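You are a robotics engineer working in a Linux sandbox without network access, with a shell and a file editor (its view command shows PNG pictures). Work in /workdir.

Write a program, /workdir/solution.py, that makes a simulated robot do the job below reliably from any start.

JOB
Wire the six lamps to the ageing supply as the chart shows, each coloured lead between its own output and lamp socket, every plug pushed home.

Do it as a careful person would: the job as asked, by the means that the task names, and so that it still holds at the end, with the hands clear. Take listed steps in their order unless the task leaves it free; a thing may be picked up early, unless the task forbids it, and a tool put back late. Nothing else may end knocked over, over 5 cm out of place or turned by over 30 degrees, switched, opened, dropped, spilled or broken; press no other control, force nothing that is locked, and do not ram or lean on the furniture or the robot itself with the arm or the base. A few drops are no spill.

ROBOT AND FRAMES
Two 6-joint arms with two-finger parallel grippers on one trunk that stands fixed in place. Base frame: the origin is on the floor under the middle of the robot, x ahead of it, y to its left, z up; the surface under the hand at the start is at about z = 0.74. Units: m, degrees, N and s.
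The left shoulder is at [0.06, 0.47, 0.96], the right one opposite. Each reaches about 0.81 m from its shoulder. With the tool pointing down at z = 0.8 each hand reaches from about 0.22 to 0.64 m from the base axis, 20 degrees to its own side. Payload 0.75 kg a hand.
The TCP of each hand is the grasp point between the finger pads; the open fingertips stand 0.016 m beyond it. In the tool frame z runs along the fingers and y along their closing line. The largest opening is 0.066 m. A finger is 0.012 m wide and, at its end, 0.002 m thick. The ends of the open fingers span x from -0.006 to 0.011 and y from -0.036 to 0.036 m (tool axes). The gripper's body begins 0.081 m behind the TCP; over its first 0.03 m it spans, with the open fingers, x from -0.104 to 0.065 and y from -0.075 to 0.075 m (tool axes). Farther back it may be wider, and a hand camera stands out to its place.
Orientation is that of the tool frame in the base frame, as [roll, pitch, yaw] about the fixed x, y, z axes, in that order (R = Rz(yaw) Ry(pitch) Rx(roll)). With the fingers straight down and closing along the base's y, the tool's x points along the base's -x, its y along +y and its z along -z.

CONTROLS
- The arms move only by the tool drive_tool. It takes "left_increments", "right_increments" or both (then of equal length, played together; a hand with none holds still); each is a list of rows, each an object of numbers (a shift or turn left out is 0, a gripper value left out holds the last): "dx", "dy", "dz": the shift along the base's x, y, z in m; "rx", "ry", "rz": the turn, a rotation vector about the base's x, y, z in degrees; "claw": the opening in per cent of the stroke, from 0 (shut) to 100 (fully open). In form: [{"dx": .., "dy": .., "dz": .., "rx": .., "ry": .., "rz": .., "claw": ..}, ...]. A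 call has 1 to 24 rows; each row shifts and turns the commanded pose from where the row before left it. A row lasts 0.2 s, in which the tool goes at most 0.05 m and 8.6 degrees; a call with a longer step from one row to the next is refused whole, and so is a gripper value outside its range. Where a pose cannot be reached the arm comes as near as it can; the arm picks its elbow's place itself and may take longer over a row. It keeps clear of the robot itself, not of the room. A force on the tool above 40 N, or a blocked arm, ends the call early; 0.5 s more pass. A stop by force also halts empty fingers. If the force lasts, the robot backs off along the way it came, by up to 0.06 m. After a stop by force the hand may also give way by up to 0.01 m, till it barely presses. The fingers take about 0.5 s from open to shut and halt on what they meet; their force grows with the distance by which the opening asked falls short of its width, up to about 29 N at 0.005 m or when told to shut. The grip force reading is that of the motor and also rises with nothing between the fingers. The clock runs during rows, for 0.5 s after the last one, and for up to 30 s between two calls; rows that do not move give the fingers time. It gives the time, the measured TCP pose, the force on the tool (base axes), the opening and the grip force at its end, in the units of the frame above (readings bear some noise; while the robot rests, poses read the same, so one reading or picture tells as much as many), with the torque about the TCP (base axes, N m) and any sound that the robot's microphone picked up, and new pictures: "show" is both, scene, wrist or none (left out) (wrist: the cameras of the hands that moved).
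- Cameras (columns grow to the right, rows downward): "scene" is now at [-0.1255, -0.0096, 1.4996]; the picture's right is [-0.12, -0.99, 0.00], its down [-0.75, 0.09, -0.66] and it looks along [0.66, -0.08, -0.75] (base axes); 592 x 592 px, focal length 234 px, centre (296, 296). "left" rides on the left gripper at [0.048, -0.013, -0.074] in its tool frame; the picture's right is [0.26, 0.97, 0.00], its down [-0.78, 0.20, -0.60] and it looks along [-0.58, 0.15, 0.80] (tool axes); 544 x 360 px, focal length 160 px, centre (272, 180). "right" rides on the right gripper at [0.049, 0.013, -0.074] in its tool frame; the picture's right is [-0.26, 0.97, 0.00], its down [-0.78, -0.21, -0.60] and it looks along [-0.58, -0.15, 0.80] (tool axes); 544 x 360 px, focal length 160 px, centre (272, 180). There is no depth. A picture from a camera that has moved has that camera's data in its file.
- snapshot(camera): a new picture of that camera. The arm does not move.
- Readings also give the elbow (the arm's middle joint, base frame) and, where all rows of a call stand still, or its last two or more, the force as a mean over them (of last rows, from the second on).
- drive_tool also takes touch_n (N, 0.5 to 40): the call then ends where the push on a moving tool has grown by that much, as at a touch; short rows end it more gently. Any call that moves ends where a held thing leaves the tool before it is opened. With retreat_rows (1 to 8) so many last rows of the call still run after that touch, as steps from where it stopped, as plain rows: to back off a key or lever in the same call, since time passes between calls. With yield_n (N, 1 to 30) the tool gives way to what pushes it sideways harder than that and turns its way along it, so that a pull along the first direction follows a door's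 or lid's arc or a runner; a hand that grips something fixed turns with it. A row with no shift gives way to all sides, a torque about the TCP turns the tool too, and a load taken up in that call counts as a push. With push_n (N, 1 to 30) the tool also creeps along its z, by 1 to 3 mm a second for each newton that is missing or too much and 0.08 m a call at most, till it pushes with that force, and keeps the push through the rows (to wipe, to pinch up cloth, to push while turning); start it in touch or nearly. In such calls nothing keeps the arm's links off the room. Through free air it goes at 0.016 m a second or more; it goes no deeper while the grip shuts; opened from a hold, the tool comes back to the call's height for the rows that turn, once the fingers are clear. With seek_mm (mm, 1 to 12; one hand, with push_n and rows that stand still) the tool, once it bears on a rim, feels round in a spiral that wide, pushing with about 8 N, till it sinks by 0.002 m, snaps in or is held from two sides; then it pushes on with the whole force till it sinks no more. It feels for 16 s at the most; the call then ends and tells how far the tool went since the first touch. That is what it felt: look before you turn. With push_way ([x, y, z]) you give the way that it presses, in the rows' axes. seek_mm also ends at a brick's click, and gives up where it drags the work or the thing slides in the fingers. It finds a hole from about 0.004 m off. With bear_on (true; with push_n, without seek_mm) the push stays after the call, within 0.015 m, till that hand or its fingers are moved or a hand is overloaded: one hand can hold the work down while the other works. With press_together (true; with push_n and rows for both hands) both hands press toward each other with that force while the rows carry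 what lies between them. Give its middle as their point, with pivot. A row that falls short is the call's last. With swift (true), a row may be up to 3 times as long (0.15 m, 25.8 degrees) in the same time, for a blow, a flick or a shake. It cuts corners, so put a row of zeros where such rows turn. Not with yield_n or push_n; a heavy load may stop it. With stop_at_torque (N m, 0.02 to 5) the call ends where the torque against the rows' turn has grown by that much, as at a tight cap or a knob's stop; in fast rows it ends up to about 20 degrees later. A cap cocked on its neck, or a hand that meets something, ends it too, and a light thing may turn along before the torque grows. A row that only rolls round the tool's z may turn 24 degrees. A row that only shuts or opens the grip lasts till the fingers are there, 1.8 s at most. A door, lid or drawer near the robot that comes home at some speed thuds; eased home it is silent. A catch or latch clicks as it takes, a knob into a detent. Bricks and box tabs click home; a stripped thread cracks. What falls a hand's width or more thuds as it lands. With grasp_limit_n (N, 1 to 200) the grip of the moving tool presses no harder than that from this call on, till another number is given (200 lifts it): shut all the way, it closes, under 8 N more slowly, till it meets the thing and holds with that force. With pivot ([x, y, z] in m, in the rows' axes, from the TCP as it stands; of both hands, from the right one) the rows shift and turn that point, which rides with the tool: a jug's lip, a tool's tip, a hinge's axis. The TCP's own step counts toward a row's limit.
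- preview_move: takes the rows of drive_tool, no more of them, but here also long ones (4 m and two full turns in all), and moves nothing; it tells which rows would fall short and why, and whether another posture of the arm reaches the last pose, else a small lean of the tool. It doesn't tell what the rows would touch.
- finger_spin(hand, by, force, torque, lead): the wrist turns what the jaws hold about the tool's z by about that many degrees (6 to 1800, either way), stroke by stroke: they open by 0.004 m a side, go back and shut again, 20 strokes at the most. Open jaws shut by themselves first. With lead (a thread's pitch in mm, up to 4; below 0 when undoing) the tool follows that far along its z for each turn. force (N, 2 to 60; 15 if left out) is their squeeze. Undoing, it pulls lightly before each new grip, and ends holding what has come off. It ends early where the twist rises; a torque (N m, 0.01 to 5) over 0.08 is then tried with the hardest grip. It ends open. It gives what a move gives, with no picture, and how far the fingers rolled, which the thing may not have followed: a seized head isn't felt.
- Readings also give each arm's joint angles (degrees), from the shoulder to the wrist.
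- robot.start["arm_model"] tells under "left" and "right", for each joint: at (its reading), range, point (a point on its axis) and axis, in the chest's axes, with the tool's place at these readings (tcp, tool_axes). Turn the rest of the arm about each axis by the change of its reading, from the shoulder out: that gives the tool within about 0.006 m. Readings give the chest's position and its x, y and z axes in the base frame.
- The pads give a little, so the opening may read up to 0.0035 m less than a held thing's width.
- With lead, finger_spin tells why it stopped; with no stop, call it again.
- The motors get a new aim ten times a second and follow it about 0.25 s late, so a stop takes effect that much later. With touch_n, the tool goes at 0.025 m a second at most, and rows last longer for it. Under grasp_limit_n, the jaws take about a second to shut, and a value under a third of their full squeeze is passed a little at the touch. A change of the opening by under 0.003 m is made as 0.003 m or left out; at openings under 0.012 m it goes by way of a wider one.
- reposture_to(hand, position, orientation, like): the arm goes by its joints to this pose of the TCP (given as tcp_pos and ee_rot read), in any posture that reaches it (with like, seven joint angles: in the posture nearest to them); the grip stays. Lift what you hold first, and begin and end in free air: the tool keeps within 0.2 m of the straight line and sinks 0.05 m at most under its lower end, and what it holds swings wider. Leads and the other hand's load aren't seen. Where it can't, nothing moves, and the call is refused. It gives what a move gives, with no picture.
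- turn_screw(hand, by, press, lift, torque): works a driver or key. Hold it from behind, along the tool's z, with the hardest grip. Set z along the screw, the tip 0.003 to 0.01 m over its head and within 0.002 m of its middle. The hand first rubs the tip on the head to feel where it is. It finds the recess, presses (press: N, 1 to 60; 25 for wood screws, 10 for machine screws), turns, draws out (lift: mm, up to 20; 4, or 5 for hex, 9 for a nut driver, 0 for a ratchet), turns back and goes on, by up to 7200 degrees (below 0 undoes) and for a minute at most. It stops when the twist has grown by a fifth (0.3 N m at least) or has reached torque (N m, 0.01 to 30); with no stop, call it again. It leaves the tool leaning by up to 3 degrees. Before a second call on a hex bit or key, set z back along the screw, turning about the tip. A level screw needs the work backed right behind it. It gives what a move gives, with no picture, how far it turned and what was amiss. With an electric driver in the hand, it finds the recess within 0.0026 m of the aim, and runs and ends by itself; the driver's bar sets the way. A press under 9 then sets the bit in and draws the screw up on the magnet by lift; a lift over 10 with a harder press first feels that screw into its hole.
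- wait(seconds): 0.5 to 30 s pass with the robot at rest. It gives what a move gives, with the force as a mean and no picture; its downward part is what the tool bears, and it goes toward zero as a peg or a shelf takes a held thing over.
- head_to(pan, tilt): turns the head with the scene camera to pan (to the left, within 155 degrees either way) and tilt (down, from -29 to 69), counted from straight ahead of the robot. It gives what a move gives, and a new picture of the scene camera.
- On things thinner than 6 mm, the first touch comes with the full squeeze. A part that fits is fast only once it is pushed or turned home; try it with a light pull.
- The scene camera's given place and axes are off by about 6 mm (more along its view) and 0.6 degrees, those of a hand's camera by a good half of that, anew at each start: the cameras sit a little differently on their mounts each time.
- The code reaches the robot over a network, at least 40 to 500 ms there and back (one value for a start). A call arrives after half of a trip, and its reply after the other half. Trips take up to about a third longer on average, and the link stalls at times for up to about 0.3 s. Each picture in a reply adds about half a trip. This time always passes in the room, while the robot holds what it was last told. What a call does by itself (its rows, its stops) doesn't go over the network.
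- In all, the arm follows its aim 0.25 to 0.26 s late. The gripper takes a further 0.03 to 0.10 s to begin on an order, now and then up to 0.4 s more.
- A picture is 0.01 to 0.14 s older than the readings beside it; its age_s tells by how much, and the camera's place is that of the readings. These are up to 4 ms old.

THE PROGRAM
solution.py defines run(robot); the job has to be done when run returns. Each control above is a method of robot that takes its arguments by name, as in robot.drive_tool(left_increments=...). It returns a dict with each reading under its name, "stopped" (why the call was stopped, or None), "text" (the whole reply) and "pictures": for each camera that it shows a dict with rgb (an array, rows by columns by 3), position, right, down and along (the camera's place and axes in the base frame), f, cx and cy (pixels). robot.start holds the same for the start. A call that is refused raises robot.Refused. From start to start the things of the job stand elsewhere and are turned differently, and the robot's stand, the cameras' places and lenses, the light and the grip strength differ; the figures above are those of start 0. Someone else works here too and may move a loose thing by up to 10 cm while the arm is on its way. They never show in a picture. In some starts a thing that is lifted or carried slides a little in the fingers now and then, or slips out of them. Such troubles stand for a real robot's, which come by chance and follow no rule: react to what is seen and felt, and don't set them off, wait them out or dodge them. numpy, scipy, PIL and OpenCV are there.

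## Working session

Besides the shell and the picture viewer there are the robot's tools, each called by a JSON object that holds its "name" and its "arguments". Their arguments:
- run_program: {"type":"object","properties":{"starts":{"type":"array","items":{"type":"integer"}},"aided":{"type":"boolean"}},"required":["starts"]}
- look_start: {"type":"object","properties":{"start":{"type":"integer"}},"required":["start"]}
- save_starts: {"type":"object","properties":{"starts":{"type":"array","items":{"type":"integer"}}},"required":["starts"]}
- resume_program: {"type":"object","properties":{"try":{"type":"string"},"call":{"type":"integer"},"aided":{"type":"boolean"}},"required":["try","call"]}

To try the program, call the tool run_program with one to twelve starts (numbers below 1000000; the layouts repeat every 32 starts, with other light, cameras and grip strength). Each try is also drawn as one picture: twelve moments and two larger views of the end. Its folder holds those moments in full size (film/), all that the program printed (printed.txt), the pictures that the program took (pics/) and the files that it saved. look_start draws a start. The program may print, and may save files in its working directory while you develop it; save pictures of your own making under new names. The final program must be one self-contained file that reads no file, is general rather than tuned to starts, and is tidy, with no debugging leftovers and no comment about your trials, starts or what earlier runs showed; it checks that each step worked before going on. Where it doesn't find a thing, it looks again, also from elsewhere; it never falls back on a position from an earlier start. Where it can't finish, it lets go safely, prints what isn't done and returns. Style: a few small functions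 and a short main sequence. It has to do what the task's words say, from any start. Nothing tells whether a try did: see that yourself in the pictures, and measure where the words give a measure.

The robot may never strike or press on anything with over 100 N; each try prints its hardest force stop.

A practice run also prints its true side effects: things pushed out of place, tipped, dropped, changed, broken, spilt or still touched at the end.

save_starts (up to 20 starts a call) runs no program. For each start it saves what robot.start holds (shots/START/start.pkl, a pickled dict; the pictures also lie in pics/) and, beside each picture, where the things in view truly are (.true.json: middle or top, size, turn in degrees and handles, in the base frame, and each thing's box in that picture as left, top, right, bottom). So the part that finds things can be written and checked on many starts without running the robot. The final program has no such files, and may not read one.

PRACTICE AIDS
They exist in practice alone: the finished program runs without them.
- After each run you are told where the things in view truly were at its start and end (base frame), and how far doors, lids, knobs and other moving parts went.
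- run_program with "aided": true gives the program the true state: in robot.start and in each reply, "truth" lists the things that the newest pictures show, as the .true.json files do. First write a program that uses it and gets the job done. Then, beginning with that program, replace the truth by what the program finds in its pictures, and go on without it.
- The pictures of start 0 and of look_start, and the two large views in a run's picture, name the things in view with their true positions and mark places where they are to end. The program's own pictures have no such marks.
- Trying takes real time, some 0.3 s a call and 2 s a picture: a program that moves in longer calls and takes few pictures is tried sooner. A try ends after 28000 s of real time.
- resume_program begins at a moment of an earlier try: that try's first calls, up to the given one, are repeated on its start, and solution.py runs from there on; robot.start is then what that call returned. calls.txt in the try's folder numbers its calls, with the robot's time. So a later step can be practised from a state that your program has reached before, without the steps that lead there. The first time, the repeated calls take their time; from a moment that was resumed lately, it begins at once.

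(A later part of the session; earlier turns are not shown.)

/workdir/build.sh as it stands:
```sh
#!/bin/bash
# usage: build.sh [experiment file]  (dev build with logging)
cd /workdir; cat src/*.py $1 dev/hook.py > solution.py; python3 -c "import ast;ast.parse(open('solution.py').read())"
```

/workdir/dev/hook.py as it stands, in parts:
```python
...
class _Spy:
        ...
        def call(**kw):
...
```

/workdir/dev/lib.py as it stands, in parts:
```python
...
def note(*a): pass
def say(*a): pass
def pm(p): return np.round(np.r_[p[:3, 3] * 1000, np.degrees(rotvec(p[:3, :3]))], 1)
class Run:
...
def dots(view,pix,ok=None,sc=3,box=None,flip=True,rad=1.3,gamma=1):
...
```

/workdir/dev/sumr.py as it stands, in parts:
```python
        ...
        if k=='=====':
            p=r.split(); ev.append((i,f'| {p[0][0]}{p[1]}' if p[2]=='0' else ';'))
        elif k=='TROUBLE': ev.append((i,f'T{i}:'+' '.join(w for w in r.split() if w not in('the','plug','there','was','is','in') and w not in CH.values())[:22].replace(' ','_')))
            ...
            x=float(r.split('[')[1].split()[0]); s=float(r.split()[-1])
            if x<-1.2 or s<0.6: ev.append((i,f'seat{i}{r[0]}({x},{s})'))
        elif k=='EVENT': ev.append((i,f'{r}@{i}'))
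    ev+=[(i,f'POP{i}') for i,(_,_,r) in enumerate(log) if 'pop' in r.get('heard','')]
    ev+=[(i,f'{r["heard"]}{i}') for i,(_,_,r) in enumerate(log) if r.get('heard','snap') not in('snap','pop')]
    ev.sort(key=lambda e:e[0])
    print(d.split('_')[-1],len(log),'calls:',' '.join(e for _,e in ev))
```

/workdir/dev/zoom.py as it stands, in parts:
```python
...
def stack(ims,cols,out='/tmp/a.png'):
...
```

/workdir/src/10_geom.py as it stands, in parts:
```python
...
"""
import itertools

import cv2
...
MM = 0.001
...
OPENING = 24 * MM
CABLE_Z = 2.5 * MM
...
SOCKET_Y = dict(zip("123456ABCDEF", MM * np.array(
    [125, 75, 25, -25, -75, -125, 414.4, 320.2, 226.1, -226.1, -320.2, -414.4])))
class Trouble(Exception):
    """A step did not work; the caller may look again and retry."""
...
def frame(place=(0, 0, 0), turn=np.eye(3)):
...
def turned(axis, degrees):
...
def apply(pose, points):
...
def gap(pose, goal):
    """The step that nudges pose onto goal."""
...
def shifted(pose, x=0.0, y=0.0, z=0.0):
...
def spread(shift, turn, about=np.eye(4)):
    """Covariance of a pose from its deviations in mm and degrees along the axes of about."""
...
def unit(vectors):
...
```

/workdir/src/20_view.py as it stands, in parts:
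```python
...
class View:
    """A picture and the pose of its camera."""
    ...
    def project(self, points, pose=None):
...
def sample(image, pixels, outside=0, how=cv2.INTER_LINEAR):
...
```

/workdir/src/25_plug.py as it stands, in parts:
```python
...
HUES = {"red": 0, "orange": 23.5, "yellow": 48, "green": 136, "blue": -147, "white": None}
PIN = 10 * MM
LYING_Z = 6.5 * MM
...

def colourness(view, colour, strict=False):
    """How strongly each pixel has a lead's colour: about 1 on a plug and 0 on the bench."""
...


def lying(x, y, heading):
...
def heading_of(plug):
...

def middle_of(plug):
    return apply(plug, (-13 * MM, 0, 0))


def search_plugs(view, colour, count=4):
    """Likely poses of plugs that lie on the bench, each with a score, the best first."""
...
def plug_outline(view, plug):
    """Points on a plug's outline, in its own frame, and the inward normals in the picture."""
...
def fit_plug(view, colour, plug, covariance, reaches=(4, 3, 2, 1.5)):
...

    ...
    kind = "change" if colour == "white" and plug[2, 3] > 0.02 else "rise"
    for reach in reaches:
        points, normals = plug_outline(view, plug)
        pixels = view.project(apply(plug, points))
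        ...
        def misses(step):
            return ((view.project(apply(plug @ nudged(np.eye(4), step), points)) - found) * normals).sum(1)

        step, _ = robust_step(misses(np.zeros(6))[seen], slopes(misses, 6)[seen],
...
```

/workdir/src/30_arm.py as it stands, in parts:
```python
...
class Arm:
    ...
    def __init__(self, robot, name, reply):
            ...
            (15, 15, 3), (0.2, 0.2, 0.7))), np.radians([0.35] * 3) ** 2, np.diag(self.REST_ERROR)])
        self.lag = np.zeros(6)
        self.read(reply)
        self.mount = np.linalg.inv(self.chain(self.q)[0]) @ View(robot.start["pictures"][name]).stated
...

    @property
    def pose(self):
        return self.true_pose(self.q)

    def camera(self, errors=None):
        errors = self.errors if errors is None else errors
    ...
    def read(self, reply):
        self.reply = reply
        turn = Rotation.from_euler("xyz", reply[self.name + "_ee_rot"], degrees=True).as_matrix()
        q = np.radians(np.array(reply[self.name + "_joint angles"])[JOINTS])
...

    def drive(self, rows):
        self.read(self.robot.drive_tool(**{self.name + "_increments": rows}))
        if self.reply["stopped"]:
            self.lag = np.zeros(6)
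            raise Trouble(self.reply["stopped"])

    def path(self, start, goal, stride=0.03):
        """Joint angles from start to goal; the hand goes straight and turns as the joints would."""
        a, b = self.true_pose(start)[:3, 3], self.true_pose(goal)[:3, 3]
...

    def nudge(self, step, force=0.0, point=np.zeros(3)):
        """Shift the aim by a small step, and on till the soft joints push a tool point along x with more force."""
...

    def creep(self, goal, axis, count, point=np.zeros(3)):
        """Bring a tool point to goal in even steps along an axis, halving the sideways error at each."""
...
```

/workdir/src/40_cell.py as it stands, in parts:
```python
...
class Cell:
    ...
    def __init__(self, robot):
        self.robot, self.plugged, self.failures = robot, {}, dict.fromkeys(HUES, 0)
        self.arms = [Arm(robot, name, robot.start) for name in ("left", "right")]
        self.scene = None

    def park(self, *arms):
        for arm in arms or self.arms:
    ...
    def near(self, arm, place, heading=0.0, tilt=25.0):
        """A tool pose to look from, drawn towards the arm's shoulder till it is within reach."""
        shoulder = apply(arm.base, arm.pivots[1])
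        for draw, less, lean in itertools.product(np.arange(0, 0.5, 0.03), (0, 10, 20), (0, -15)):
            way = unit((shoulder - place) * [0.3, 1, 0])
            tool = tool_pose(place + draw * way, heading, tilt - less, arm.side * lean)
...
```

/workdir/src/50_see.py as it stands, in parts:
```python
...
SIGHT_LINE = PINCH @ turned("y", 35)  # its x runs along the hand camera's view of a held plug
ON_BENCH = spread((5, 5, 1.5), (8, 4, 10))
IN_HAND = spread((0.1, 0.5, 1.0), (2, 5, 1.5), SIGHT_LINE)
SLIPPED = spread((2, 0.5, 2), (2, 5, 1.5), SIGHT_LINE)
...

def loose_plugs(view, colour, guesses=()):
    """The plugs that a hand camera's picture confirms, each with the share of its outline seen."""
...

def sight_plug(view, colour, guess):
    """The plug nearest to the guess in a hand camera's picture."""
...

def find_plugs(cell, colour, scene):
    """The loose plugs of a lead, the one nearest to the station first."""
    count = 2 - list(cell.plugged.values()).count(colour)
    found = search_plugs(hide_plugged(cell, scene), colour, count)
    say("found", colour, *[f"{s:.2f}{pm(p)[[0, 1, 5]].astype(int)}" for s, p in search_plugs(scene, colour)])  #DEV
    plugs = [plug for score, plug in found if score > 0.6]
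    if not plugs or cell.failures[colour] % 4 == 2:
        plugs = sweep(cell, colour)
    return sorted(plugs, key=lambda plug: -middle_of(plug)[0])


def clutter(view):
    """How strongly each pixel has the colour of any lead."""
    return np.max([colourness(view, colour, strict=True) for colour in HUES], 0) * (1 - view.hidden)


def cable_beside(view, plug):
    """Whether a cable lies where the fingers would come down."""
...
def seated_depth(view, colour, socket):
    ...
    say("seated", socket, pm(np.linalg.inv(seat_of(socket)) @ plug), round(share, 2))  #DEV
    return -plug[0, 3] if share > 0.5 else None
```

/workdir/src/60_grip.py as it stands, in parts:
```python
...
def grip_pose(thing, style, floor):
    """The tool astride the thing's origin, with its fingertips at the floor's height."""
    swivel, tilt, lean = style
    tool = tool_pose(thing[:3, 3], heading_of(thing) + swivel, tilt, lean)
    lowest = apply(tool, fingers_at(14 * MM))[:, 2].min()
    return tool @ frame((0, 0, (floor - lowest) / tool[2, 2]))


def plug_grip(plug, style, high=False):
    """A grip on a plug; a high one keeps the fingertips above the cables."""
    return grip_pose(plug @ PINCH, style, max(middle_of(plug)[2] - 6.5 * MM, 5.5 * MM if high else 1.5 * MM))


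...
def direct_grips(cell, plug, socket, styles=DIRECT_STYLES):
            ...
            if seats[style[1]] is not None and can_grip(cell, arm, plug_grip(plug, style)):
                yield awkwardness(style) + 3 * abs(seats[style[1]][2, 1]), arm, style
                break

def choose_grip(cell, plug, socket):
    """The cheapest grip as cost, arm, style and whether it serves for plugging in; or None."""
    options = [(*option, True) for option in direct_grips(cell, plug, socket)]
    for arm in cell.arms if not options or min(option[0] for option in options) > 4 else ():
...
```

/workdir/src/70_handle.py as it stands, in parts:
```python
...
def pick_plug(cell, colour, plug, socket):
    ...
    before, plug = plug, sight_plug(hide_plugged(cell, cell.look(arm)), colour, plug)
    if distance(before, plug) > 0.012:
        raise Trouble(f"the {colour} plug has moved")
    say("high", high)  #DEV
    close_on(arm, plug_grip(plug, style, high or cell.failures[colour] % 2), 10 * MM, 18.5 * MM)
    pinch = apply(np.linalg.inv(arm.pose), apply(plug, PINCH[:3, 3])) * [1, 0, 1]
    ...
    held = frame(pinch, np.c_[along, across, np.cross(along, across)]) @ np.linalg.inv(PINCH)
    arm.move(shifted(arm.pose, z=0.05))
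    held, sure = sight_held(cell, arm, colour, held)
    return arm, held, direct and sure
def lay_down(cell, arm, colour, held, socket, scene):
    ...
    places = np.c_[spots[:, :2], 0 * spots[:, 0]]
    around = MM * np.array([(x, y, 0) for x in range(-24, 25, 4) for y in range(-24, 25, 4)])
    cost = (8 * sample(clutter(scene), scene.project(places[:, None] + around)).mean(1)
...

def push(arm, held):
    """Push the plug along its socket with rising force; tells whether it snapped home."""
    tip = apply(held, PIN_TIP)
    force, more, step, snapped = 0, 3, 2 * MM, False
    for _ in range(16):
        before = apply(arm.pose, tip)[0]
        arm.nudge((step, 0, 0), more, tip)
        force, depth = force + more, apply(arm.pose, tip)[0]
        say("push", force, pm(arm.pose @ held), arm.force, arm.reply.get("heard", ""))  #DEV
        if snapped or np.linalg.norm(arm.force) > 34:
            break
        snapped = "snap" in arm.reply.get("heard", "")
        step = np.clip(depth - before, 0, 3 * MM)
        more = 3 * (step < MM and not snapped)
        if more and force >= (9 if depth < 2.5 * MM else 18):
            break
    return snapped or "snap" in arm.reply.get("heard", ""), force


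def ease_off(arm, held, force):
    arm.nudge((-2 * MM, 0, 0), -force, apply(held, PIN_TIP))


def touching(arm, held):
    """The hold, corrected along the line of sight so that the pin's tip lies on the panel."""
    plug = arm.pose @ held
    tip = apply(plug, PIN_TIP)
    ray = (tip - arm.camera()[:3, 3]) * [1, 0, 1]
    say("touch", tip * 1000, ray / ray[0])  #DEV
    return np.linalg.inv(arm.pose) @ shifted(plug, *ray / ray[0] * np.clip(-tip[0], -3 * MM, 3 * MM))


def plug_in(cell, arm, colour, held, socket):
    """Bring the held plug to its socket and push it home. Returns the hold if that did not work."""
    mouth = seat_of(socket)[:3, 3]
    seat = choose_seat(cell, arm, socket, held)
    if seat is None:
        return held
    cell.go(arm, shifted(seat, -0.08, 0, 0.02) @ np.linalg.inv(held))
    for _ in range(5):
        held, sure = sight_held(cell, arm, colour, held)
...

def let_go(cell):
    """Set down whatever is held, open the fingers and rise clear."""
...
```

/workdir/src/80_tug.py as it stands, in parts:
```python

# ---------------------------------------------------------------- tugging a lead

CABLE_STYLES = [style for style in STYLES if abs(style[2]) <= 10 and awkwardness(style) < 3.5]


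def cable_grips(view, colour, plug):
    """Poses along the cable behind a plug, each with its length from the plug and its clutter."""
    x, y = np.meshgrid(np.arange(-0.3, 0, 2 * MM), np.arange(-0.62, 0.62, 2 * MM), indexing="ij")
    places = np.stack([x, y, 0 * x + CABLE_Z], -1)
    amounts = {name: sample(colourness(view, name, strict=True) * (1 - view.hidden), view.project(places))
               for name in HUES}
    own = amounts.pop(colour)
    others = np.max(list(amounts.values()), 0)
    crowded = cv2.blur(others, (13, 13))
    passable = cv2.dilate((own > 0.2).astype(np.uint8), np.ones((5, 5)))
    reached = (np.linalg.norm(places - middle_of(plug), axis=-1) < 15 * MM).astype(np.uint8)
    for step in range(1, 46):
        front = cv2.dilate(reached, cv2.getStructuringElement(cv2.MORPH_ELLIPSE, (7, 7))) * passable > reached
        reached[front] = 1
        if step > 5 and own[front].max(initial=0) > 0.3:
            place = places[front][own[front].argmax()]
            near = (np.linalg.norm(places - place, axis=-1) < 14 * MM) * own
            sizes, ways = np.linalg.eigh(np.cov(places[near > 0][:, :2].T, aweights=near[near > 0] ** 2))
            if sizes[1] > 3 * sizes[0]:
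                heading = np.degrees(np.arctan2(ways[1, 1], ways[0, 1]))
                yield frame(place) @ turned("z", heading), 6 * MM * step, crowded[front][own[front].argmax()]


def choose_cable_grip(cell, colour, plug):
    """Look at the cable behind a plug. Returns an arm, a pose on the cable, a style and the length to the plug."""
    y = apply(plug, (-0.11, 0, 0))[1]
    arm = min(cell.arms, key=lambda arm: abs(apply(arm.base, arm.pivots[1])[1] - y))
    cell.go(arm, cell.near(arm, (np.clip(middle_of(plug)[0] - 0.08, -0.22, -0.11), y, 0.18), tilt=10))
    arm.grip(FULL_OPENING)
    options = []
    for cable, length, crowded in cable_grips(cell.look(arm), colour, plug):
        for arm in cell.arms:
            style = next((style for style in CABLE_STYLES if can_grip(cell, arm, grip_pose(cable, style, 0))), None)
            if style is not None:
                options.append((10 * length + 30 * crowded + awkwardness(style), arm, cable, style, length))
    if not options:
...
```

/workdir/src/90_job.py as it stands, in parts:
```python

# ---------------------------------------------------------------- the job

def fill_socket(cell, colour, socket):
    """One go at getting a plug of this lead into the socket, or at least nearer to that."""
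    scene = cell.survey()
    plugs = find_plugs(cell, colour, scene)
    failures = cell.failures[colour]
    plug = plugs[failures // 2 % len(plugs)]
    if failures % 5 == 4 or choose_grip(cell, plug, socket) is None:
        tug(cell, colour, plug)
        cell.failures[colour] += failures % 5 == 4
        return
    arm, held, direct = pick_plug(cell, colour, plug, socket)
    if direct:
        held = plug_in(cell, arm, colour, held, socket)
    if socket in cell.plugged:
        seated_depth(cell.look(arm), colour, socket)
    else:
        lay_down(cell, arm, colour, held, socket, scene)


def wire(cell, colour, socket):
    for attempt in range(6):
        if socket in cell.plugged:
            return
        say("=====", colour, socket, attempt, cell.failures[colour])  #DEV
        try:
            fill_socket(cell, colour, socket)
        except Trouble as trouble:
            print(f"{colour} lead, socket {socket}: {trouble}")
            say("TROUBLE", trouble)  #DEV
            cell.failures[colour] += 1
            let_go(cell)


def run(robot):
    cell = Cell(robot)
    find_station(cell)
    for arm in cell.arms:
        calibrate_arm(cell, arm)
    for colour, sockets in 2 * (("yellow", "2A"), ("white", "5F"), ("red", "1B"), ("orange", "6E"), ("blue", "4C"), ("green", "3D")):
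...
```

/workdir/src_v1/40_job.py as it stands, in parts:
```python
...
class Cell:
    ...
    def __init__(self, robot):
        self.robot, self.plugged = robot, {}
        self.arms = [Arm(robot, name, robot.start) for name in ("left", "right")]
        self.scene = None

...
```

View /tmp/a.png

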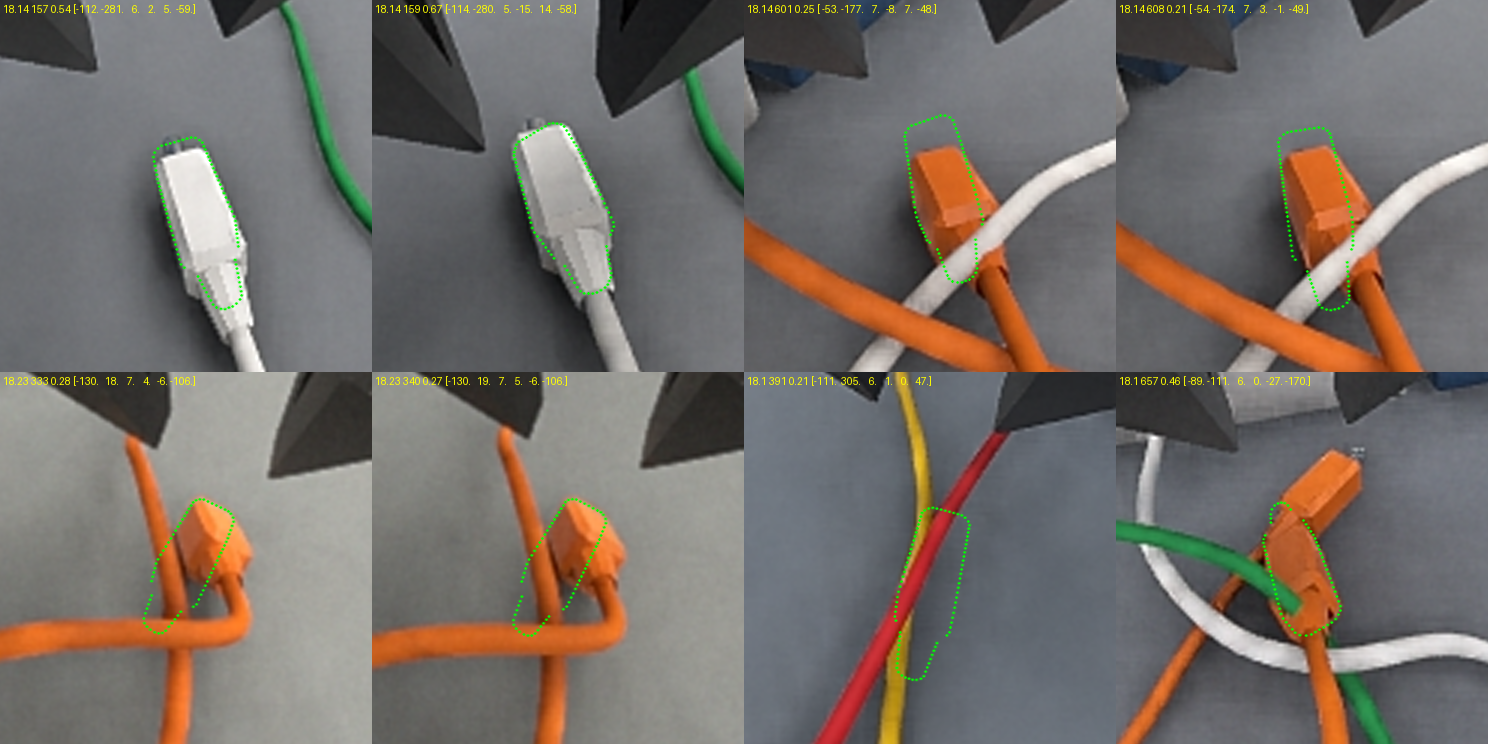

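```bash
cd /workdir && rm -rf src_v2 && cp -r src src_v2
python3 - <<'EOF'
import re
def sub(f,a,b,n=1):
    s=open(f).read(); assert s.count(a)>=1,(f,a); open(f,'w').write(s.replace(a,b) if n==0 else s.replace(a,b,n))
sub('src/10_geom.py','import itertools\n','import contextlib\nimport functools\nimport itertools\n')
sub('src/25_plug.py','def colourness(','@functools.lru_cache(maxsize=32)\ndef colourness(')
sub('src/25_plug.py','''def middle_of(plug):''','''def pitch_of(plug):
    return -np.degrees(np.arcsin(plug[2, 0]))


def middle_of(plug):''')
sub('src/25_plug.py','''    for reach in reaches:
        points, normals = plug_outline(view, plug)''','''    glow = 0.5 if colour == "white" else 0.25  # pixels by which blur widens a bright thing
    for reach in reaches:
        points, normals = plug_outline(view, plug)''')
sub('src/25_plug.py','- found) * normals).sum(1)\n','- found) * normals).sum(1) - glow\n')
sub('src/50_see.py','ON_BENCH = spread((5, 5, 1.5), (8, 4, 10))\nIN_HAND = spread((0.1, 0.5, 1.0)','ON_BENCH = spread((5, 5, 1), (10, 5, 10))\nIN_HAND = spread((1, 0.5, 1)')
s=open('src/50_see.py').read()
a=s.index('def loose_plugs'); b=s.index('def sight_plug')
s=s[:a]+'''def fit_loose(view, colour, guess):
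    """Fit a plug near a guess: lying flat or, twisted by its cable, on an edge or on its nose."""
    best = fit_plug(view, colour, guess, ON_BENCH)
    for pitch, roll in itertools.product((0, 14, 30), (0, 30, -30)):
        if best[1] < 0.8:
            start = lying(*middle_of(guess)[:2], heading_of(guess)) @ frame((13 * MM, 0, 0.7 * MM))
            start = start @ turned("y", pitch) @ turned("x", roll)
            towards = view.pose[:3, 3] - middle_of(start)
            start = shifted(start, *(towards / towards[2] * [1, 1, 0] * (middle_of(start)[2] - LYING_Z)))
            plug, share = fit_plug(view, colour, start, ON_BENCH, (7, 5, 3, 2, 1.5))
            best = max(best, (plug, share - pitch / 300), key=lambda fit: fit[1])
    return best


def loose_plugs(view, colour, guesses=()):
    """The plugs that a hand camera's picture confirms, each with the share of its outline seen."""
    starts = [*guesses, *(plug for _, plug in search_plugs(view, colour, 2))]
    starts += [plug @ frame((-27 * MM, 0, 0)) @ turned("z", 180) for plug in starts]
    found = []
    for plug, share in sorted((fit_loose(view, colour, start) for start in starts), key=lambda fit: -fit[1]):
        expected = any(distance(plug, guess) < 12 * MM for guess in guesses)
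        if share > (0.58 if expected else 0.72) and all(distance(plug, other) > 11 * MM for _, other in found):
            found.append((share, plug))
    return found


'''+s[b:]
open('src/50_see.py','w').write(s)
EOF
cd dev && cat > t26.py <<'EOF'
from lib import *
from PIL import ImageDraw
import time
ims=[]
for run,calls in (('18.14',(157,159,601,608,642)),('18.23',(333,340,374,758,792)),('18.1',(391,657))):
    R=Run(run); at={c:ix for ix,c in R.call.items()}; cal={ix:d for k,ix,d in R.notes if k=='calibrate'}
    for c in calls:
        ix=at[c]; v=R.view(ix); F=[d for k,j,d in R.notes if k=='fit' and j==ix]; f=F[0]; v.pose=f['pose']
        v.hidden=finger_mask(v,np.linalg.inv(cal[ix]['tool'])@v.pose,cal[ix]['opening'])
        t=time.time(); found=loose_plugs(v,f['colour'],[f['start']]); print(run,c,[f'{s:.2f}{pm(p).round()}' for s,p in found],round(time.time()-t,1))
        p=np.vstack([np.zeros((0,2))]+[v.project(apply(p,np.r_[plug_outline(v,p)[0],[[PIN,0,0]]])) for s,p in found]); u,w=v.project(middle_of(f['start']))
        im=dots(v,p,None,sc=2.6,box=(u-62,w-62,u+62,w+62),rad=.8); ImageDraw.Draw(im).text((3,3),f"{run} {c}",fill=(255,255,0)); ims.append(im)
stack(ims,4)
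EOF
python3 t26.py
```

```text
18.14 157 ['0.95[-114. -277.    6.   -4.    0.  -59.]'] 0.8
18.14 159 ['0.87[-114. -278.    6.    1.    9.  -59.]'] 0.7
18.14 601 ['0.78[ -60. -168.    6.   17.   16.  -42.]', '0.65[ -69. -159.    6.   -2.  -66.  109.]'] 1.3
18.14 608 ['0.76[ -60. -167.    7.   16.   18.  -42.]', '0.63[ -70. -158.    8.   44.   24.  131.]'] 1.3
18.14 642 ['0.78[ -60. -168.    6.   16.   17.  -42.]', '0.69[ -71. -158.    8.   -0.  -69.  109.]'] 1.2
18.23 333 ['0.80[-128.   20.    6.   41.    2.  -80.]'] 0.8
18.23 340 ['0.67[-128.   23.    8.   42.    5.  -81.]'] 0.9
18.23 374 ['0.66[-128.   19.    5.   35.    7.  -78.]'] 1.1
18.23 758 ['0.73[-128.  -12.    8.   40.   15.  -85.]'] 1.2
18.23 792 ['0.74[-128.  -14.    7.   40.   12.  -84.]'] 1.3
18.1 391 [] 0.4
18.1 657 ['0.83[ -40. -130.    7.    5.   -1.  -47.]', '0.61[ -89. -110.    6.   -9.  -48. -166.]'] 1.1
```

View /tmp/a.png

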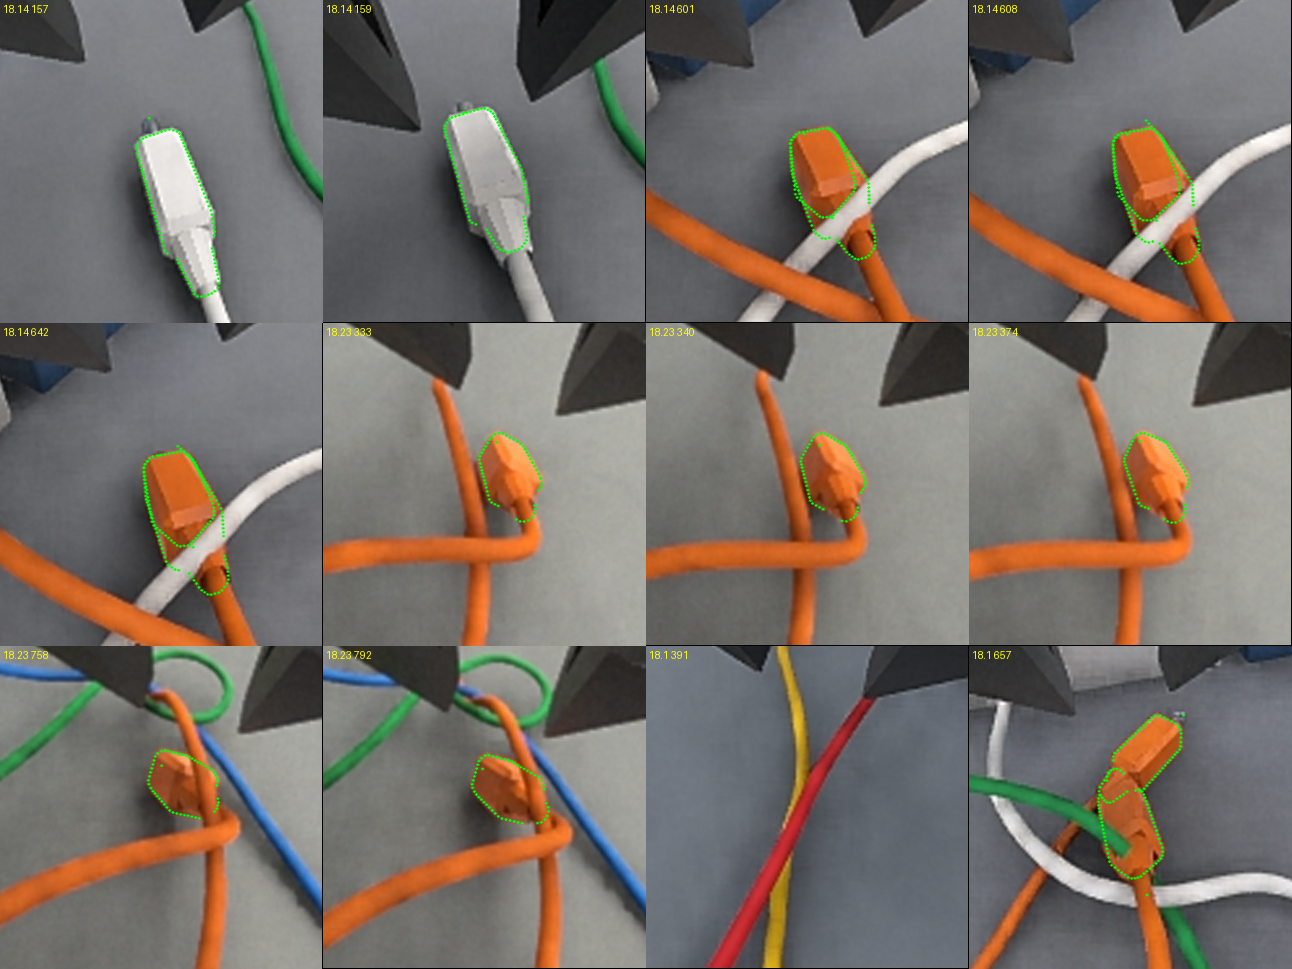

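```bash
cd /workdir && python3 - <<'EOF'
def sub(f,a,b):
    s=open(f).read(); assert s.count(a)==1,(f,a,s.count(a)); open(f,'w').write(s.replace(a,b))
def between(f,a,b,new):
    s=open(f).read(); i=s.index(a); j=s.index(b,i) if b else len(s); open(f,'w').write(s[:i]+new+s[j:])
# ---- arm
f='src/30_arm.py'
sub(f,'''        self.lag = np.zeros(6)
        self.read(reply)''','''        self.lag, self.heard = np.zeros(6), ""
        self.read(reply)''')
sub(f,'''        self.reply = reply
''','''        self.heard += reply.get("heard") or ""
''')
between(f,'    def drive(self','    def path(','''    def drive(self, rows):
        reply = self.robot.drive_tool(**{self.name + "_increments": rows})
        self.read(reply)
        if reply["stopped"]:
            self.lag = np.zeros(6)
            raise Trouble(reply["stopped"])

''')
between(f,'    def nudge(self','    def creep(','''    def steer(self, lag, stride=0.015):
        """Set by how much the joints' aim lies ahead of where they stand."""
        aim = self.q + lag
        self.drive(rows_for(gap(self.chain(self.q + self.lag)[0], self.chain(aim)[0]), stride))
        self.lag = aim - self.q

    def nudge(self, step, force=0.0, point=np.zeros(3)):
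        """Shift the aim by a small step, and on till the soft joints push a tool point along x with more force."""
        lever = np.cross(self.pose[:3, :3] @ point, [1, 0, 0])
        load = np.kron(np.eye(2), self.base[:3, :3].T) @ np.r_[1, 0, 0, lever] * force
        change = self.joints_for(shifted(self.pose, *step), self.q)[0] - self.q
        self.steer(self.lag + change + self.chain(self.q)[1].T @ load / STIFFNESS, 0.005 if force else 0.015)

    def slacken(self):
        """Stop pressing, but do not pull."""
        self.steer(np.clip(self.lag, -0.7 * FRICTION, 0.7 * FRICTION))

''')
# ---- cell
f='src/40_cell.py'
sub(f,'''        self.robot, self.plugged, self.failures = robot, {}, dict.fromkeys(HUES, 0)
''','''        self.robot, self.plugged = robot, {}
        self.goes, self.failures = dict.fromkeys(HUES, 0), dict.fromkeys(HUES, 0)
''')
sub(f,'''    def park(self''','''    def anchor(self, colour):
        """The socket that holds an end of this lead, or None."""
        return next((socket for socket in self.plugged if self.plugged[socket] == colour), None)

    def nearest(self, y):
        """The arms, the one whose shoulder is nearer to this y first."""
        return sorted(self.arms, key=lambda arm: abs(arm.shoulder[1] - y))

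    def park(self''')
sub(f,'''        shoulder = apply(arm.base, arm.pivots[1])
''','')
sub(f,'unit((shoulder - place)','unit((arm.shoulder - place)')
sub('src/30_arm.py','''    def camera(self''','''    @property
    def shoulder(self):
        return apply(self.base, self.pivots[1])

    def camera(self''')
# ---- see
f='src/50_see.py'
sub(f,'''        if share > (0.58 if expected else 0.72) and all(distance(plug, other) > 11 * MM for _, other in found):
''','''        if share > (0.58 if expected else 0.72) and -15 < pitch_of(plug) < 45 \\
                and all(distance(plug, other) > 11 * MM for _, other in found):
''')
between(f,'def find_plugs','def clutter','''def find_plugs(cell, colour, scene):
    """The loose plugs of a lead in the scene picture, the one nearest to the station first."""
    found = search_plugs(scene, colour, 1 if cell.anchor(colour) else 2)
    return sorted((plug for score, plug in found if score > 0.6), key=lambda plug: -middle_of(plug)[0])


def overhang(scene, colour):
    """How much of a lead lies by the bench's front edge."""
    x, y = np.meshgrid(np.arange(-0.29, -0.23, 2 * MM), np.arange(-0.62, 0.62, 2 * MM))
    amount = sample(colourness(scene, colour, strict=True), scene.project(np.stack([x, y, 0 * x + CABLE_Z], -1)))
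    return (amount[amount > 0.2] * (-0.23 - x[amount > 0.2])).sum()


''')
sub(f,'''def cable_beside(''','''def crowding(view, places):
    """How densely leads lie around each place."""
    around = MM * np.array([(x, y, 0) for x in range(-24, 25, 4) for y in range(-24, 25, 4)])
    return sample(clutter(view), view.project(places[:, None] + around)).mean(1)


def cable_beside(''')
sub(f,'''    return -plug[0, 3] if share > 0.5 else None''','''    return -plug[0, 3] if share > 0.5 and plug[0, 3] > -0.012 else None''')
# ---- grip
f='src/60_grip.py'
sub(f,'''    return grip_pose(plug @ PINCH, style, max(middle_of(plug)[2] - 6.5 * MM, 5.5 * MM if high else 1.5 * MM))
''','''    swivel, tilt, lean = style
    tilt += np.clip(pitch_of(plug) - 4, 0, 18) * np.cos(np.radians(swivel))
    floor = max(middle_of(plug)[2] - 6.5 * MM, 5.5 * MM if high else 1.5 * MM)
    return grip_pose(plug @ PINCH, (swivel, tilt, lean), floor)
''')
sub(f,'''                yield awkwardness(style) + 3 * abs(seats[style[1]][2, 1]), arm, style
''','''                stretch = max(abs(arm.shoulder[1] - SOCKET_Y[socket]) - 0.47, 0)
                yield awkwardness(style) + 3 * abs(seats[style[1]][2, 1]) + 20 * stretch, arm, style
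''')
sub(f,'''    options = [(*option, True) for''','''    ends = apply(plug, [(0, 0, 0), (-0.03, 0, 0)])
    if any(x > -0.055 and abs(y - SOCKET_Y[name]) < 0.022 for x, y, _ in ends for name in cell.plugged):
        return None
    options = [(*option, True) for''')
sub(f,'''whether it serves for plugging in; or None."""''','''whether it serves for plugging in.

    There is none for a plug that lies beneath a plugged one."""''')
# ---- handle
f='src/70_handle.py'
sub(f,'''    if distance(before, plug) > 0.012:
''','''    if distance(before, plug) > 0.012 or before[:3, 0] @ plug[:3, 0] < 0.85:
''')
sub(f,'high or cell.failures[colour] % 2)','high)')
sub(f,'''    arm.move(shifted(arm.pose, z=0.05))
    held, sure''','''    back = min(-0.07 - arm.pose[0, 3], 0)
    arm.move(shifted(arm.pose, back / 2, 0, 0.015), shifted(arm.pose, back, 0, 0.05))
    held, sure''')
between(f,'''    around = MM''','''    order = ''','''    cost = (8 * crowding(scene, places) + 2 * np.linalg.norm(places - middle_of(arm.pose @ held), axis=1)
            + 2 * np.abs(places[:, 1] - SOCKET_Y[socket]) - 2 * places[:, 0] + np.abs(spots[:, 2]) / 150)
    if cell.anchor(colour):
        cost[np.hypot(places[:, 0], places[:, 1] - SOCKET_Y[cell.anchor(colour)]) > 0.36] = np.inf
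''')
between(f,'def push(','def let_go','''def push(arm, held):
    """Push the plug along its socket with rising force, then slacken; tells whether it snapped home."""
    tip, since = apply(held, PIN_TIP), len(arm.heard)
    force, more, step = 0, 3, 2 * MM
    with contextlib.suppress(Trouble):
        while force + more <= 18 and np.linalg.norm(arm.force) < 36 and apply(arm.pose, tip)[0] < 0.018:
            before, home = apply(arm.pose, tip)[0], "snap" in arm.heard[since:]
            arm.nudge((min(step, 1.5 * MM) if home else step, 0, 0), 0 if home else more, tip)
            force, step = force + more, np.clip(apply(arm.pose, tip)[0] - before, 0, 3 * MM)
            more = 3 if step < MM else 0
            say("push", force, pm(arm.pose @ held), arm.force, arm.heard[since:])  #DEV
            if home:
                break
        arm.slacken()
    say("pushed", force, pm(arm.pose @ held), arm.force, arm.heard[since:])  #DEV
    return "snap" in arm.heard[since:] and "pop" not in arm.heard[since:]


def plug_in(cell, arm, colour, held, socket):
    """Bring the held plug to its socket and push it home. Returns the hold if that did not work."""
    seat = choose_seat(cell, arm, socket, held)
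    if seat is None:
        return held
    cell.go(arm, shifted(seat, -0.08, 0, 0.02) @ np.linalg.inv(held))
    for rise in (0, 0, 1.2 * MM, -1.2 * MM):
        mouth = seat[:3, 3] + [0, 0, rise]
        held, sure = sight_held(cell, arm, colour, held)
        seat = choose_seat(cell, arm, socket, held)
        if not sure or seat is None:
            break
        arm.move(shifted(seat, -0.045) @ np.linalg.inv(held))
        arm.creep(mouth - [0.022, 0, 0], 0, 2, apply(held, PIN_TIP))
        held, sure = sight_held(cell, arm, colour, held)
        if sure and (arm.pose @ held)[:3, 0] @ seat[:3, 0] > np.cos(np.radians(4)):
            left = arm.creep(mouth - [4 * MM, 0, 0], 0, 4, apply(held, PIN_TIP))
            for x in (3 * MM, 2 * MM):
                if np.linalg.norm(left[1:]) > 0.6 * MM:
                    left = arm.creep(mouth - [x, 0, 0], 0, 1, apply(held, PIN_TIP))
            if push(arm, held):
                cell.plugged[socket] = colour
                return release(arm)
            say("touch")  #DEV
        arm.move(shifted(arm.pose, -0.065 - (arm.pose @ held)[0, 3]), stride=0.015)
    return held


def check_socket(cell, socket):
    """Look at a plugged plug. It is pushed again if it stands off, and struck off the list if it is out."""
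    seats = [(arm, choose_seat(cell, arm, socket, HELD)) for arm in cell.nearest(SOCKET_Y[socket])]
    arm, seat = next(option for option in seats if option[1] is not None)
    tool, depth = seat @ np.linalg.inv(HELD), None
    for back, up in ((0.01, 0.035), (0.02, 0.06), (0.01, 0.035)):
        if depth is not None:
            say("EVENT reseat")  #DEV
            arm.move(shifted(tool, -depth, 0, 0.022))
            close_on(arm, shifted(tool, -depth), 10 * MM, 18.5 * MM)
            push(arm, HELD)
            release(arm)
        if np.linalg.norm(gap(arm.pose, shifted(tool, -back, 0, up))[:3]) > 0.012:
            cell.go(arm, shifted(tool, -back, 0, up))
        depth = seated_depth(cell.look(arm), cell.plugged[socket], socket)
        if depth is not None and depth < 2 * MM:
            return
    if depth is None:
        say("EVENT out" + socket)  #DEV
        del cell.plugged[socket]


''')
sub(f,'''        if depth is not None:
            say("EVENT reseat")  #DEV
''','''        if depth is not None:
            say("EVENT reseat")  #DEV
            arm.grip(OPENING)
''')
open('src/80_tug.py','w').write('''

# ---------------------------------------------------------------- tugging a lead

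STEP = 5 * MM
CABLE_STYLES = sorted(itertools.product((0, 20, -20, 40, -40, 180, 160, 200, 140, 220), (TILT, 34, 15, 0),
                                        (0, 12, -12, 22, -22)), key=awkwardness)


def trace_lead(views, colour, plug):
    """Points a step apart from a plug's tail along its cable to the front of the other plug.

    A beam search keeps the smooth courses that run over most of the lead's colour."""
    layers = [np.dstack([np.minimum(2 * colourness(view, colour, strict=True), 1), np.minimum(2 * clutter(view), 1),
                         np.ones_like(view.hidden)]) * (1 - view.hidden[..., None]) for view in views]
    starts = np.array(list(itertools.product(range(-6, 7, 3), range(160, 201, 10))))
    paths = apply(plug, [(-0.03, y * MM, 0) for y in starts[:, 0]])[:, None]
    headings, scores = np.radians(heading_of(plug) + starts[:, 1]), np.zeros(len(starts))
    turns, best = np.radians(np.arange(-30, 31, 7.5)), (0, paths[0])
    for _ in range(102):
        parent, turn = (a.ravel() for a in np.meshgrid(np.arange(len(paths)), turns))
        heading = headings[parent] + turn
        points = paths[parent, -1] + STEP * np.c_[np.cos(heading), np.sin(heading), np.full(len(turn), -0.5)]
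        points[:, 2] = np.maximum(points[:, 2], CABLE_Z)
        own, other, seen = np.max([sample(layer, view.project(points)[None])[0]
                                   for layer, view in zip(layers, views)], 0).T
        fresh = (np.linalg.norm(paths[parent, :-4] - points[:, None], axis=-1) > 7 * MM).all(1)
        score = (scores[parent] + own * fresh + (np.maximum(own, other) - 1) * seen / 2
                 - 1.5 * turn ** 2 - 0.1 - (points[:, 0] > 0))
        order = np.argsort(-score)
        cells = np.round(np.c_[points[:, :2] / (3 * MM), heading / 0.25])[order]
        keep = order[np.sort(np.unique(cells, axis=0, return_index=True)[1])[:500]]
        paths = np.concatenate([paths[parent[keep]], points[keep, None]], 1)
        headings, scores = heading[keep], score[keep]
        best = max(best, (scores[0], paths[0]), key=lambda option: option[0])
    note("trace", dict(colour=colour, plug=plug, poses=[view.pose for view in views], path=best[1]))  #DEV
    return best[1]


def view_lead(cell, y):
    """Two pictures from above that together show the bench on either side of y."""
    arm, views = cell.nearest(y)[0], []
    for x in (-0.17, -0.07):
        cell.go(arm, cell.near(arm, (x, y, 0.19), -15 * arm.side, tilt=0))
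        if arm.opening < 0.06:
            arm.grip(FULL_OPENING)
        views.append(cell.look(arm))
    return views


def choose_cable_grip(cell, views, course, spare):
    """A free place on the cable near the end of its course: arm, pose, style and the place's index."""
    landing = MM * np.array([(x, side * y, 0) for x in range(-8, 9, 2) for y in range(8, 17, 2) for side in (1, -1)])
    clutters, best = [clutter(view) for view in views], (np.inf, None)
    for k in range(len(course) - 12, spare, -2):
        way = course[k + 2] - course[k - 2]
        cable = frame(course[k]) @ turned("z", np.degrees(np.arctan2(way[1], way[0])))
        crowded = max(sample(amount, view.project(apply(cable, landing))[None]).mean()
                      for amount, view in zip(clutters, views))
        cost = 15 * STEP * (len(course) - k) + 25 * crowded
        for style, arm in itertools.product(CABLE_STYLES, cell.arms):
            if cost + awkwardness(style) / 2 < best[0] and can_grip(cell, arm, grip_pose(cable, style, 0)):
                best = cost + awkwardness(style) / 2, (arm, cable, style, k)
    if best[1] is None:
        raise Trouble("there is no room to grip the cable")
    return best[1]


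def grip_cable(cell, arm, colour, cable, style):
    cell.go(arm, shifted(grip_pose(cable, style, 0), z=0.05))
    arm.grip(OPENING)
    view = cell.look(arm)
    offsets = MM * np.array([[(x, y, 0) for x in range(-6, 7, 2)] for y in range(-10, 11)])
    seen = sample(colourness(view, colour, strict=True), view.project(apply(cable, offsets))).mean(1)
    if seen.max() < 0.3:
        raise Trouble(f"the {colour} cable is not there")
    tool = grip_pose(cable @ frame(offsets[np.convolve(seen, np.ones(3), "same").argmax(), 3]), style, 0)
    arm.move(shifted(tool, z=0.02))
    close_on(arm, tool, 1.5 * MM, 9.5 * MM)


def tug(cell, colour, plug, socket, scene):
    """Draw a plug that cannot be gripped into the open by its cable. It need not show if the other is plugged."""
    anchor = cell.anchor(colour)
    known = seat_of(anchor) if anchor else plug
    views = view_lead(cell, np.mean([apply(pose, (-0.1, 0, 0))[1] for pose in (known, plug) if pose is not None]))
    course = trace_lead(views, colour, known)
    course = course if anchor else np.vstack([course[::-1], apply(plug, [(-k * STEP, 0, 0) for k in range(5, -1, -1)])])
    arm, cable, style, k = choose_cable_grip(cell, views, course, 14)
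    say("tug", arm.name, pm(cable), style, k, len(course), course[-1] * 1000)  #DEV
    grip_cable(cell, arm, colour, cable, style)
    start, end = arm.pose, course[-1] * [1, 1, 0]
    goals = np.array([(x, course[k, 1] + y, 0) for x in np.arange(-0.22, -0.05, 0.02) for y in np.arange(-0.2, 0.21, 0.02)])
    slack = np.minimum(np.linalg.norm(end - goals, axis=1), STEP * (len(course) - k))
    drawn, shifts = goals + unit(end - goals) * slack[:, None], goals - course[k] * [1, 1, 0]
    cost = (np.abs(drawn[:, 0] + 0.13) + 0.1 * np.abs(drawn[:, 1] - SOCKET_Y[socket]) + 0.5 * crowding(scene, drawn)
            + 0.1 * np.linalg.norm(shifts, axis=1) + 5 * np.maximum(0.07 - np.linalg.norm(drawn - end, axis=1), 0))
    if anchor:
        cost += 10 * (np.linalg.norm(goals - course[0], axis=1) > STEP * k - 0.02)
    shift = next((shifts[i] for i in np.argsort(cost) if can_grip(cell, arm, shifted(start, *shifts[i]))), np.zeros(3))
    say("tug by", shift * 1000)  #DEV
    arm.move(shifted(start, *(0.015 * unit(shift))[:2], 0.015), shifted(start, *shift[:2], 0.015),
             shifted(start, *shift[:2], 0.004), stride=0.02)
    release(arm)
''')
open('src/90_job.py','w').write('''

# ---------------------------------------------------------------- the job

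def advance(cell, colour, socket, scene):
    """One go at getting a plug of this lead into the socket, or at least nearer to that."""
    plugs = find_plugs(cell, colour, scene)
    say("found", colour, *[f"{s:.2f}{pm(p)[[0, 1, 5]].astype(int)}" for s, p in search_plugs(scene, colour)])  #DEV
    if not cell.anchor(colour) and (not plugs or cell.failures[colour] % 6 == 5):
        plugs = sweep(cell, colour)
    turn = cell.failures[colour] % (len(plugs) + 1)
    if turn == len(plugs) or choose_grip(cell, plugs[turn], socket) is None:
        tug(cell, colour, plugs[turn % len(plugs)] if plugs else None, socket, scene)
        cell.failures[colour] = 0
        return
    arm, held, direct = pick_plug(cell, colour, plugs[turn], socket)
    if direct:
        held = plug_in(cell, arm, colour, held, socket)
    if socket in cell.plugged:
        cell.failures[colour] = 0
        check_socket(cell, socket)
    else:
        cell.failures[colour] = cell.goes[colour] // 3 % 2
        lay_down(cell, arm, colour, held, socket, scene)


def next_lead(cell, chart, scene):
    """The lead to work on: one that could be swept off the bench's edge, else one that is half plugged,
    else the one most likely to get buried under other cables. A stubborn lead waits its turn."""
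    def rank(colour):
        if cell.anchor(colour):
            return 20 * (cell.goes[colour] // 6) - 5
        offside = np.mean([abs(plug[1, 3]) for plug in find_plugs(cell, colour, scene)] or [1])
        risk = overhang(scene, colour)
        say("rank", colour, round(risk, 2), round(offside, 2))  #DEV
        return 20 * (cell.goes[colour] // 6) + (-6 - min(risk, 9) if risk > 0.3 else 2 * offside + 3 * abs(SOCKET_Y[chart[colour][0]]))

    return min((colour for colour in chart if not set(chart[colour]) <= set(cell.plugged)), key=rank)


def attempt(cell, step, *details):
    """Run a step; if it fails, let go of everything. Tells whether it worked."""
    try:
        step(cell, *details)
        return True
    except (Trouble, cell.robot.Refused) as trouble:
        say("TROUBLE", trouble)  #DEV
        let_go(cell)
        return False


def wire(cell, chart):
    """Plug lead after lead, lamp end first: that draws it to its own side, clear of the loops on the other."""
    while len(cell.plugged) < 2 * len(chart) and sum(cell.goes.values()) < 60:
        scene = hide_plugged(cell, cell.survey())
        colour = next_lead(cell, chart, scene)
        socket = next(socket for socket in chart[colour] if socket not in cell.plugged)
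        say("=====", colour, socket, cell.goes[colour], cell.failures[colour])  #DEV
        cell.goes[colour] += 1
        if not attempt(cell, advance, colour, socket, scene):
            cell.failures[colour] += 1
        if len(cell.plugged) == 2 * len(chart) or any("pop" in arm.heard for arm in cell.arms):
            for arm in cell.arms:
                arm.heard = ""
            for socket in sorted(cell.plugged, key=SOCKET_Y.get):
                attempt(cell, check_socket, socket)


def run(robot):
    cell = Cell(robot)
    find_station(cell)
    for arm in cell.arms:
        calibrate_arm(cell, arm)
    chart = dict(red="B1", yellow="A2", green="D3", blue="C4", white="F5", orange="E6")
    wire(cell, chart)
    cell.survey()
    print("missing", [s for s in SOCKET_Y if s not in cell.plugged])
''')
EOF
cd dev && cat > t27.py <<'EOF'
from lib import *
ST=pickle.load(open('stations.pkl','rb'))
for n in range(32):
    st=pickle.load(open(f'/workdir/shots/{n}/start.pkl','rb'))
    v=View(st['pictures']['scene'],ST[n][1])
    print(n,' '.join(f'{c[0]}{overhang(v,c):.2f}' for c in HUES if overhang(v,c)>.005),end=' | ')
EOF
python3 t27.py
```

```text
0 r11.13 y1.97 g1.69 w0.24 | 1 b4.43 | 2 r0.48 o0.09 y2.47 b6.58 w0.01 | 3 b1.06 w4.36 | 4 r3.64 b0.56 w0.12 | 5  | 6 r4.55 g0.09 w0.38 | 7 b1.34 w3.10 | 8 r1.89 b0.63 w0.12 | 9 g0.03 b1.10 w0.01 | 10 r6.06 g0.20 b2.48 w0.06 | 11 r5.80 b2.00 | 12 r0.04 g1.70 w0.02 | 13 b1.20 | 14 r7.71 w0.10 | 15 r0.01 | 16 r5.24 o0.01 y0.02 g1.87 b6.45 w0.96 | 17 r7.20 o0.54 g0.21 b1.02 w0.05 | 18 r11.94 g7.22 b3.37 w0.07 | 19 g2.77 w0.10 | 20 g0.92 w0.30 | 21 r1.61 g3.67 w0.93 | 22 g9.41 w0.02 | 23 g6.40 w0.21 | 24 r2.15 o0.03 y0.38 g0.36 b2.39 w0.08 | 25 r5.26 o0.97 g3.53 b10.43 | 26 r9.56 w0.11 | 27 r0.11 b1.85 w0.28 | 28 r7.21 g2.30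 w0.19 | 29 r3.38 g0.60 b1.81 w1.79 | 30 w0.19 | 31 r0.49 o1.03 w1.93 | 
```

```bash
cd /workdir && python3 - <<'EOF'
def sub(f,a,b):
    s=open(f).read(); assert s.count(a)==1,(f,a,s.count(a)); open(f,'w').write(s.replace(a,b))
def between(f,a,b,new):
    s=open(f).read(); i=s.index(a); j=s.index(b,i) if b else len(s); open(f,'w').write(s[:i]+new+s[j:])
between('src/50_see.py','def overhang','def clutter','''def outermost(scene, colour):
    """The x of the part of a lead that lies nearest to the bench's front edge."""
    x, y = np.meshgrid(np.arange(-0.29, 0, 2 * MM), np.arange(-0.62, 0.62, 2 * MM))
    amount = sample(colourness(scene, colour, strict=True), scene.project(np.stack([x, y, 0 * x + CABLE_Z], -1)))
    return x[0, np.argmax(np.cumsum((amount * (amount > 0.25)).sum(0)) > 8)]


''')
EOF
cd dev && cat > t27.py <<'EOF'
from lib import *
ST=pickle.load(open('stations.pkl','rb'))
for n in range(32):
    st=pickle.load(open(f'/workdir/shots/{n}/start.pkl','rb'))
    v=View(st['pictures']['scene'],ST[n][1])
    print(n,' '.join(f'{c[0]}{-1000*outermost(v,c):.0f}' for c in HUES if outermost(v,c)<-.235),end=' | ')
EOF
python3 t27.py
```

```text
0 r288 y262 g250 w248 | 1 b260 | 2 r242 y266 b266 | 3 b260 w264 | 4 r250 b242 w238 | 5  | 6 r258 | 7 b254 w268 | 8 r254 b244 | 9 b250 | 10 r270 g236 b254 | 11 r268 b264 | 12 g260 | 13 b254 | 14 r272 | 15  | 16 r256 g264 b270 w270 | 17 r264 o256 b244 | 18 r290 g276 b258 | 19 g260 | 20 g248 | 21 r244 g266 w266 | 22 g288 | 23 g266 | 24 r250 y248 g240 b262 | 25 r262 o246 g286 b290 | 26 r264 | 27 b254 w236 | 28 r272 g262 | 29 r264 g252 b264 w266 | 30  | 31 r236 o260 w268 | 
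```

```bash
cd /workdir && python3 - <<'EOF'
def sub(f,a,b):
    s=open(f).read(); assert s.count(a)==1,(f,a,s.count(a)); open(f,'w').write(s.replace(a,b))
def between(f,a,b,new):
    s=open(f).read(); i=s.index(a); j=s.index(b,i) if b else len(s); open(f,'w').write(s[:i]+new+s[j:])
between('src/90_job.py','    def rank','    return min((colour','''    def rank(colour):
        waits = 30 * (cell.goes[colour] // 6)
        if cell.anchor(colour):
            return waits - 4
        offside = np.mean([abs(plug[1, 3]) for plug in find_plugs(cell, colour, scene)] or [1])
        brink = max(-0.25 - outermost(scene, colour), 0)
        return waits + 2 * offside + 3 * abs(SOCKET_Y[chart[colour][0]]) - 400 * brink

''')
EOF
cat > exp/trace_all.py <<'EOF'

_advance = advance
def advance(cell, colour, socket, scene):
    if cell.anchor(colour) and cell.goes[colour] == 2 and len(cell.plugged) > 4:
        known = seat_of(cell.anchor(colour)); plugs = find_plugs(cell, colour, scene)
        views = view_lead(cell, np.mean([apply(pose, (-0.1, 0, 0))[1] for pose in [known] + plugs]))
        course = trace_lead(views, colour, known)
        say("traced", len(course), course[-1] * 1000, [pm(p) for p in plugs])
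    _advance(cell, colour, socket, scene)
EOF
python3 - <<'EOF'
s=open('/workdir/dev/sumr.py').read()
s=s.replace("""p=r.split(); ev.append((i,f'| {p[0][0]}{p[1]}' if p[2]=='0' else ';'))""","""p=r.split(); ev.append((i,f'| {p[0][0]}{p[1]}' if p[1]!=cur else ';')); cur=p[1]""").replace("    ev=[]\n","    ev=[]; cur=None\n")
s=s.replace("if x<-1.2 or s<0.6","if x<-1.5 or s<0.6").replace("        elif k=='EVENT'","        elif k=='pushed' and float(r.split()[0])>15: ev.append((i,f'F{r.split()[0]}'))\n        elif k=='EVENT'")
s=s.replace("""    ev.sort(""","""    ev+=[(i,f'STOP{i}') for i,(_,_,r) in enumerate(log) if r.get('stopped')]\n    ev.sort(""")
open('/workdir/dev/sumr.py','w').write(s)
EOF
./build.sh exp/trace_all.py && python3 -m pyflakes solution.py 2>/dev/null; python3 -c "import ast;ast.parse(open('solution.py').read())"
```

```text
(no output)
```

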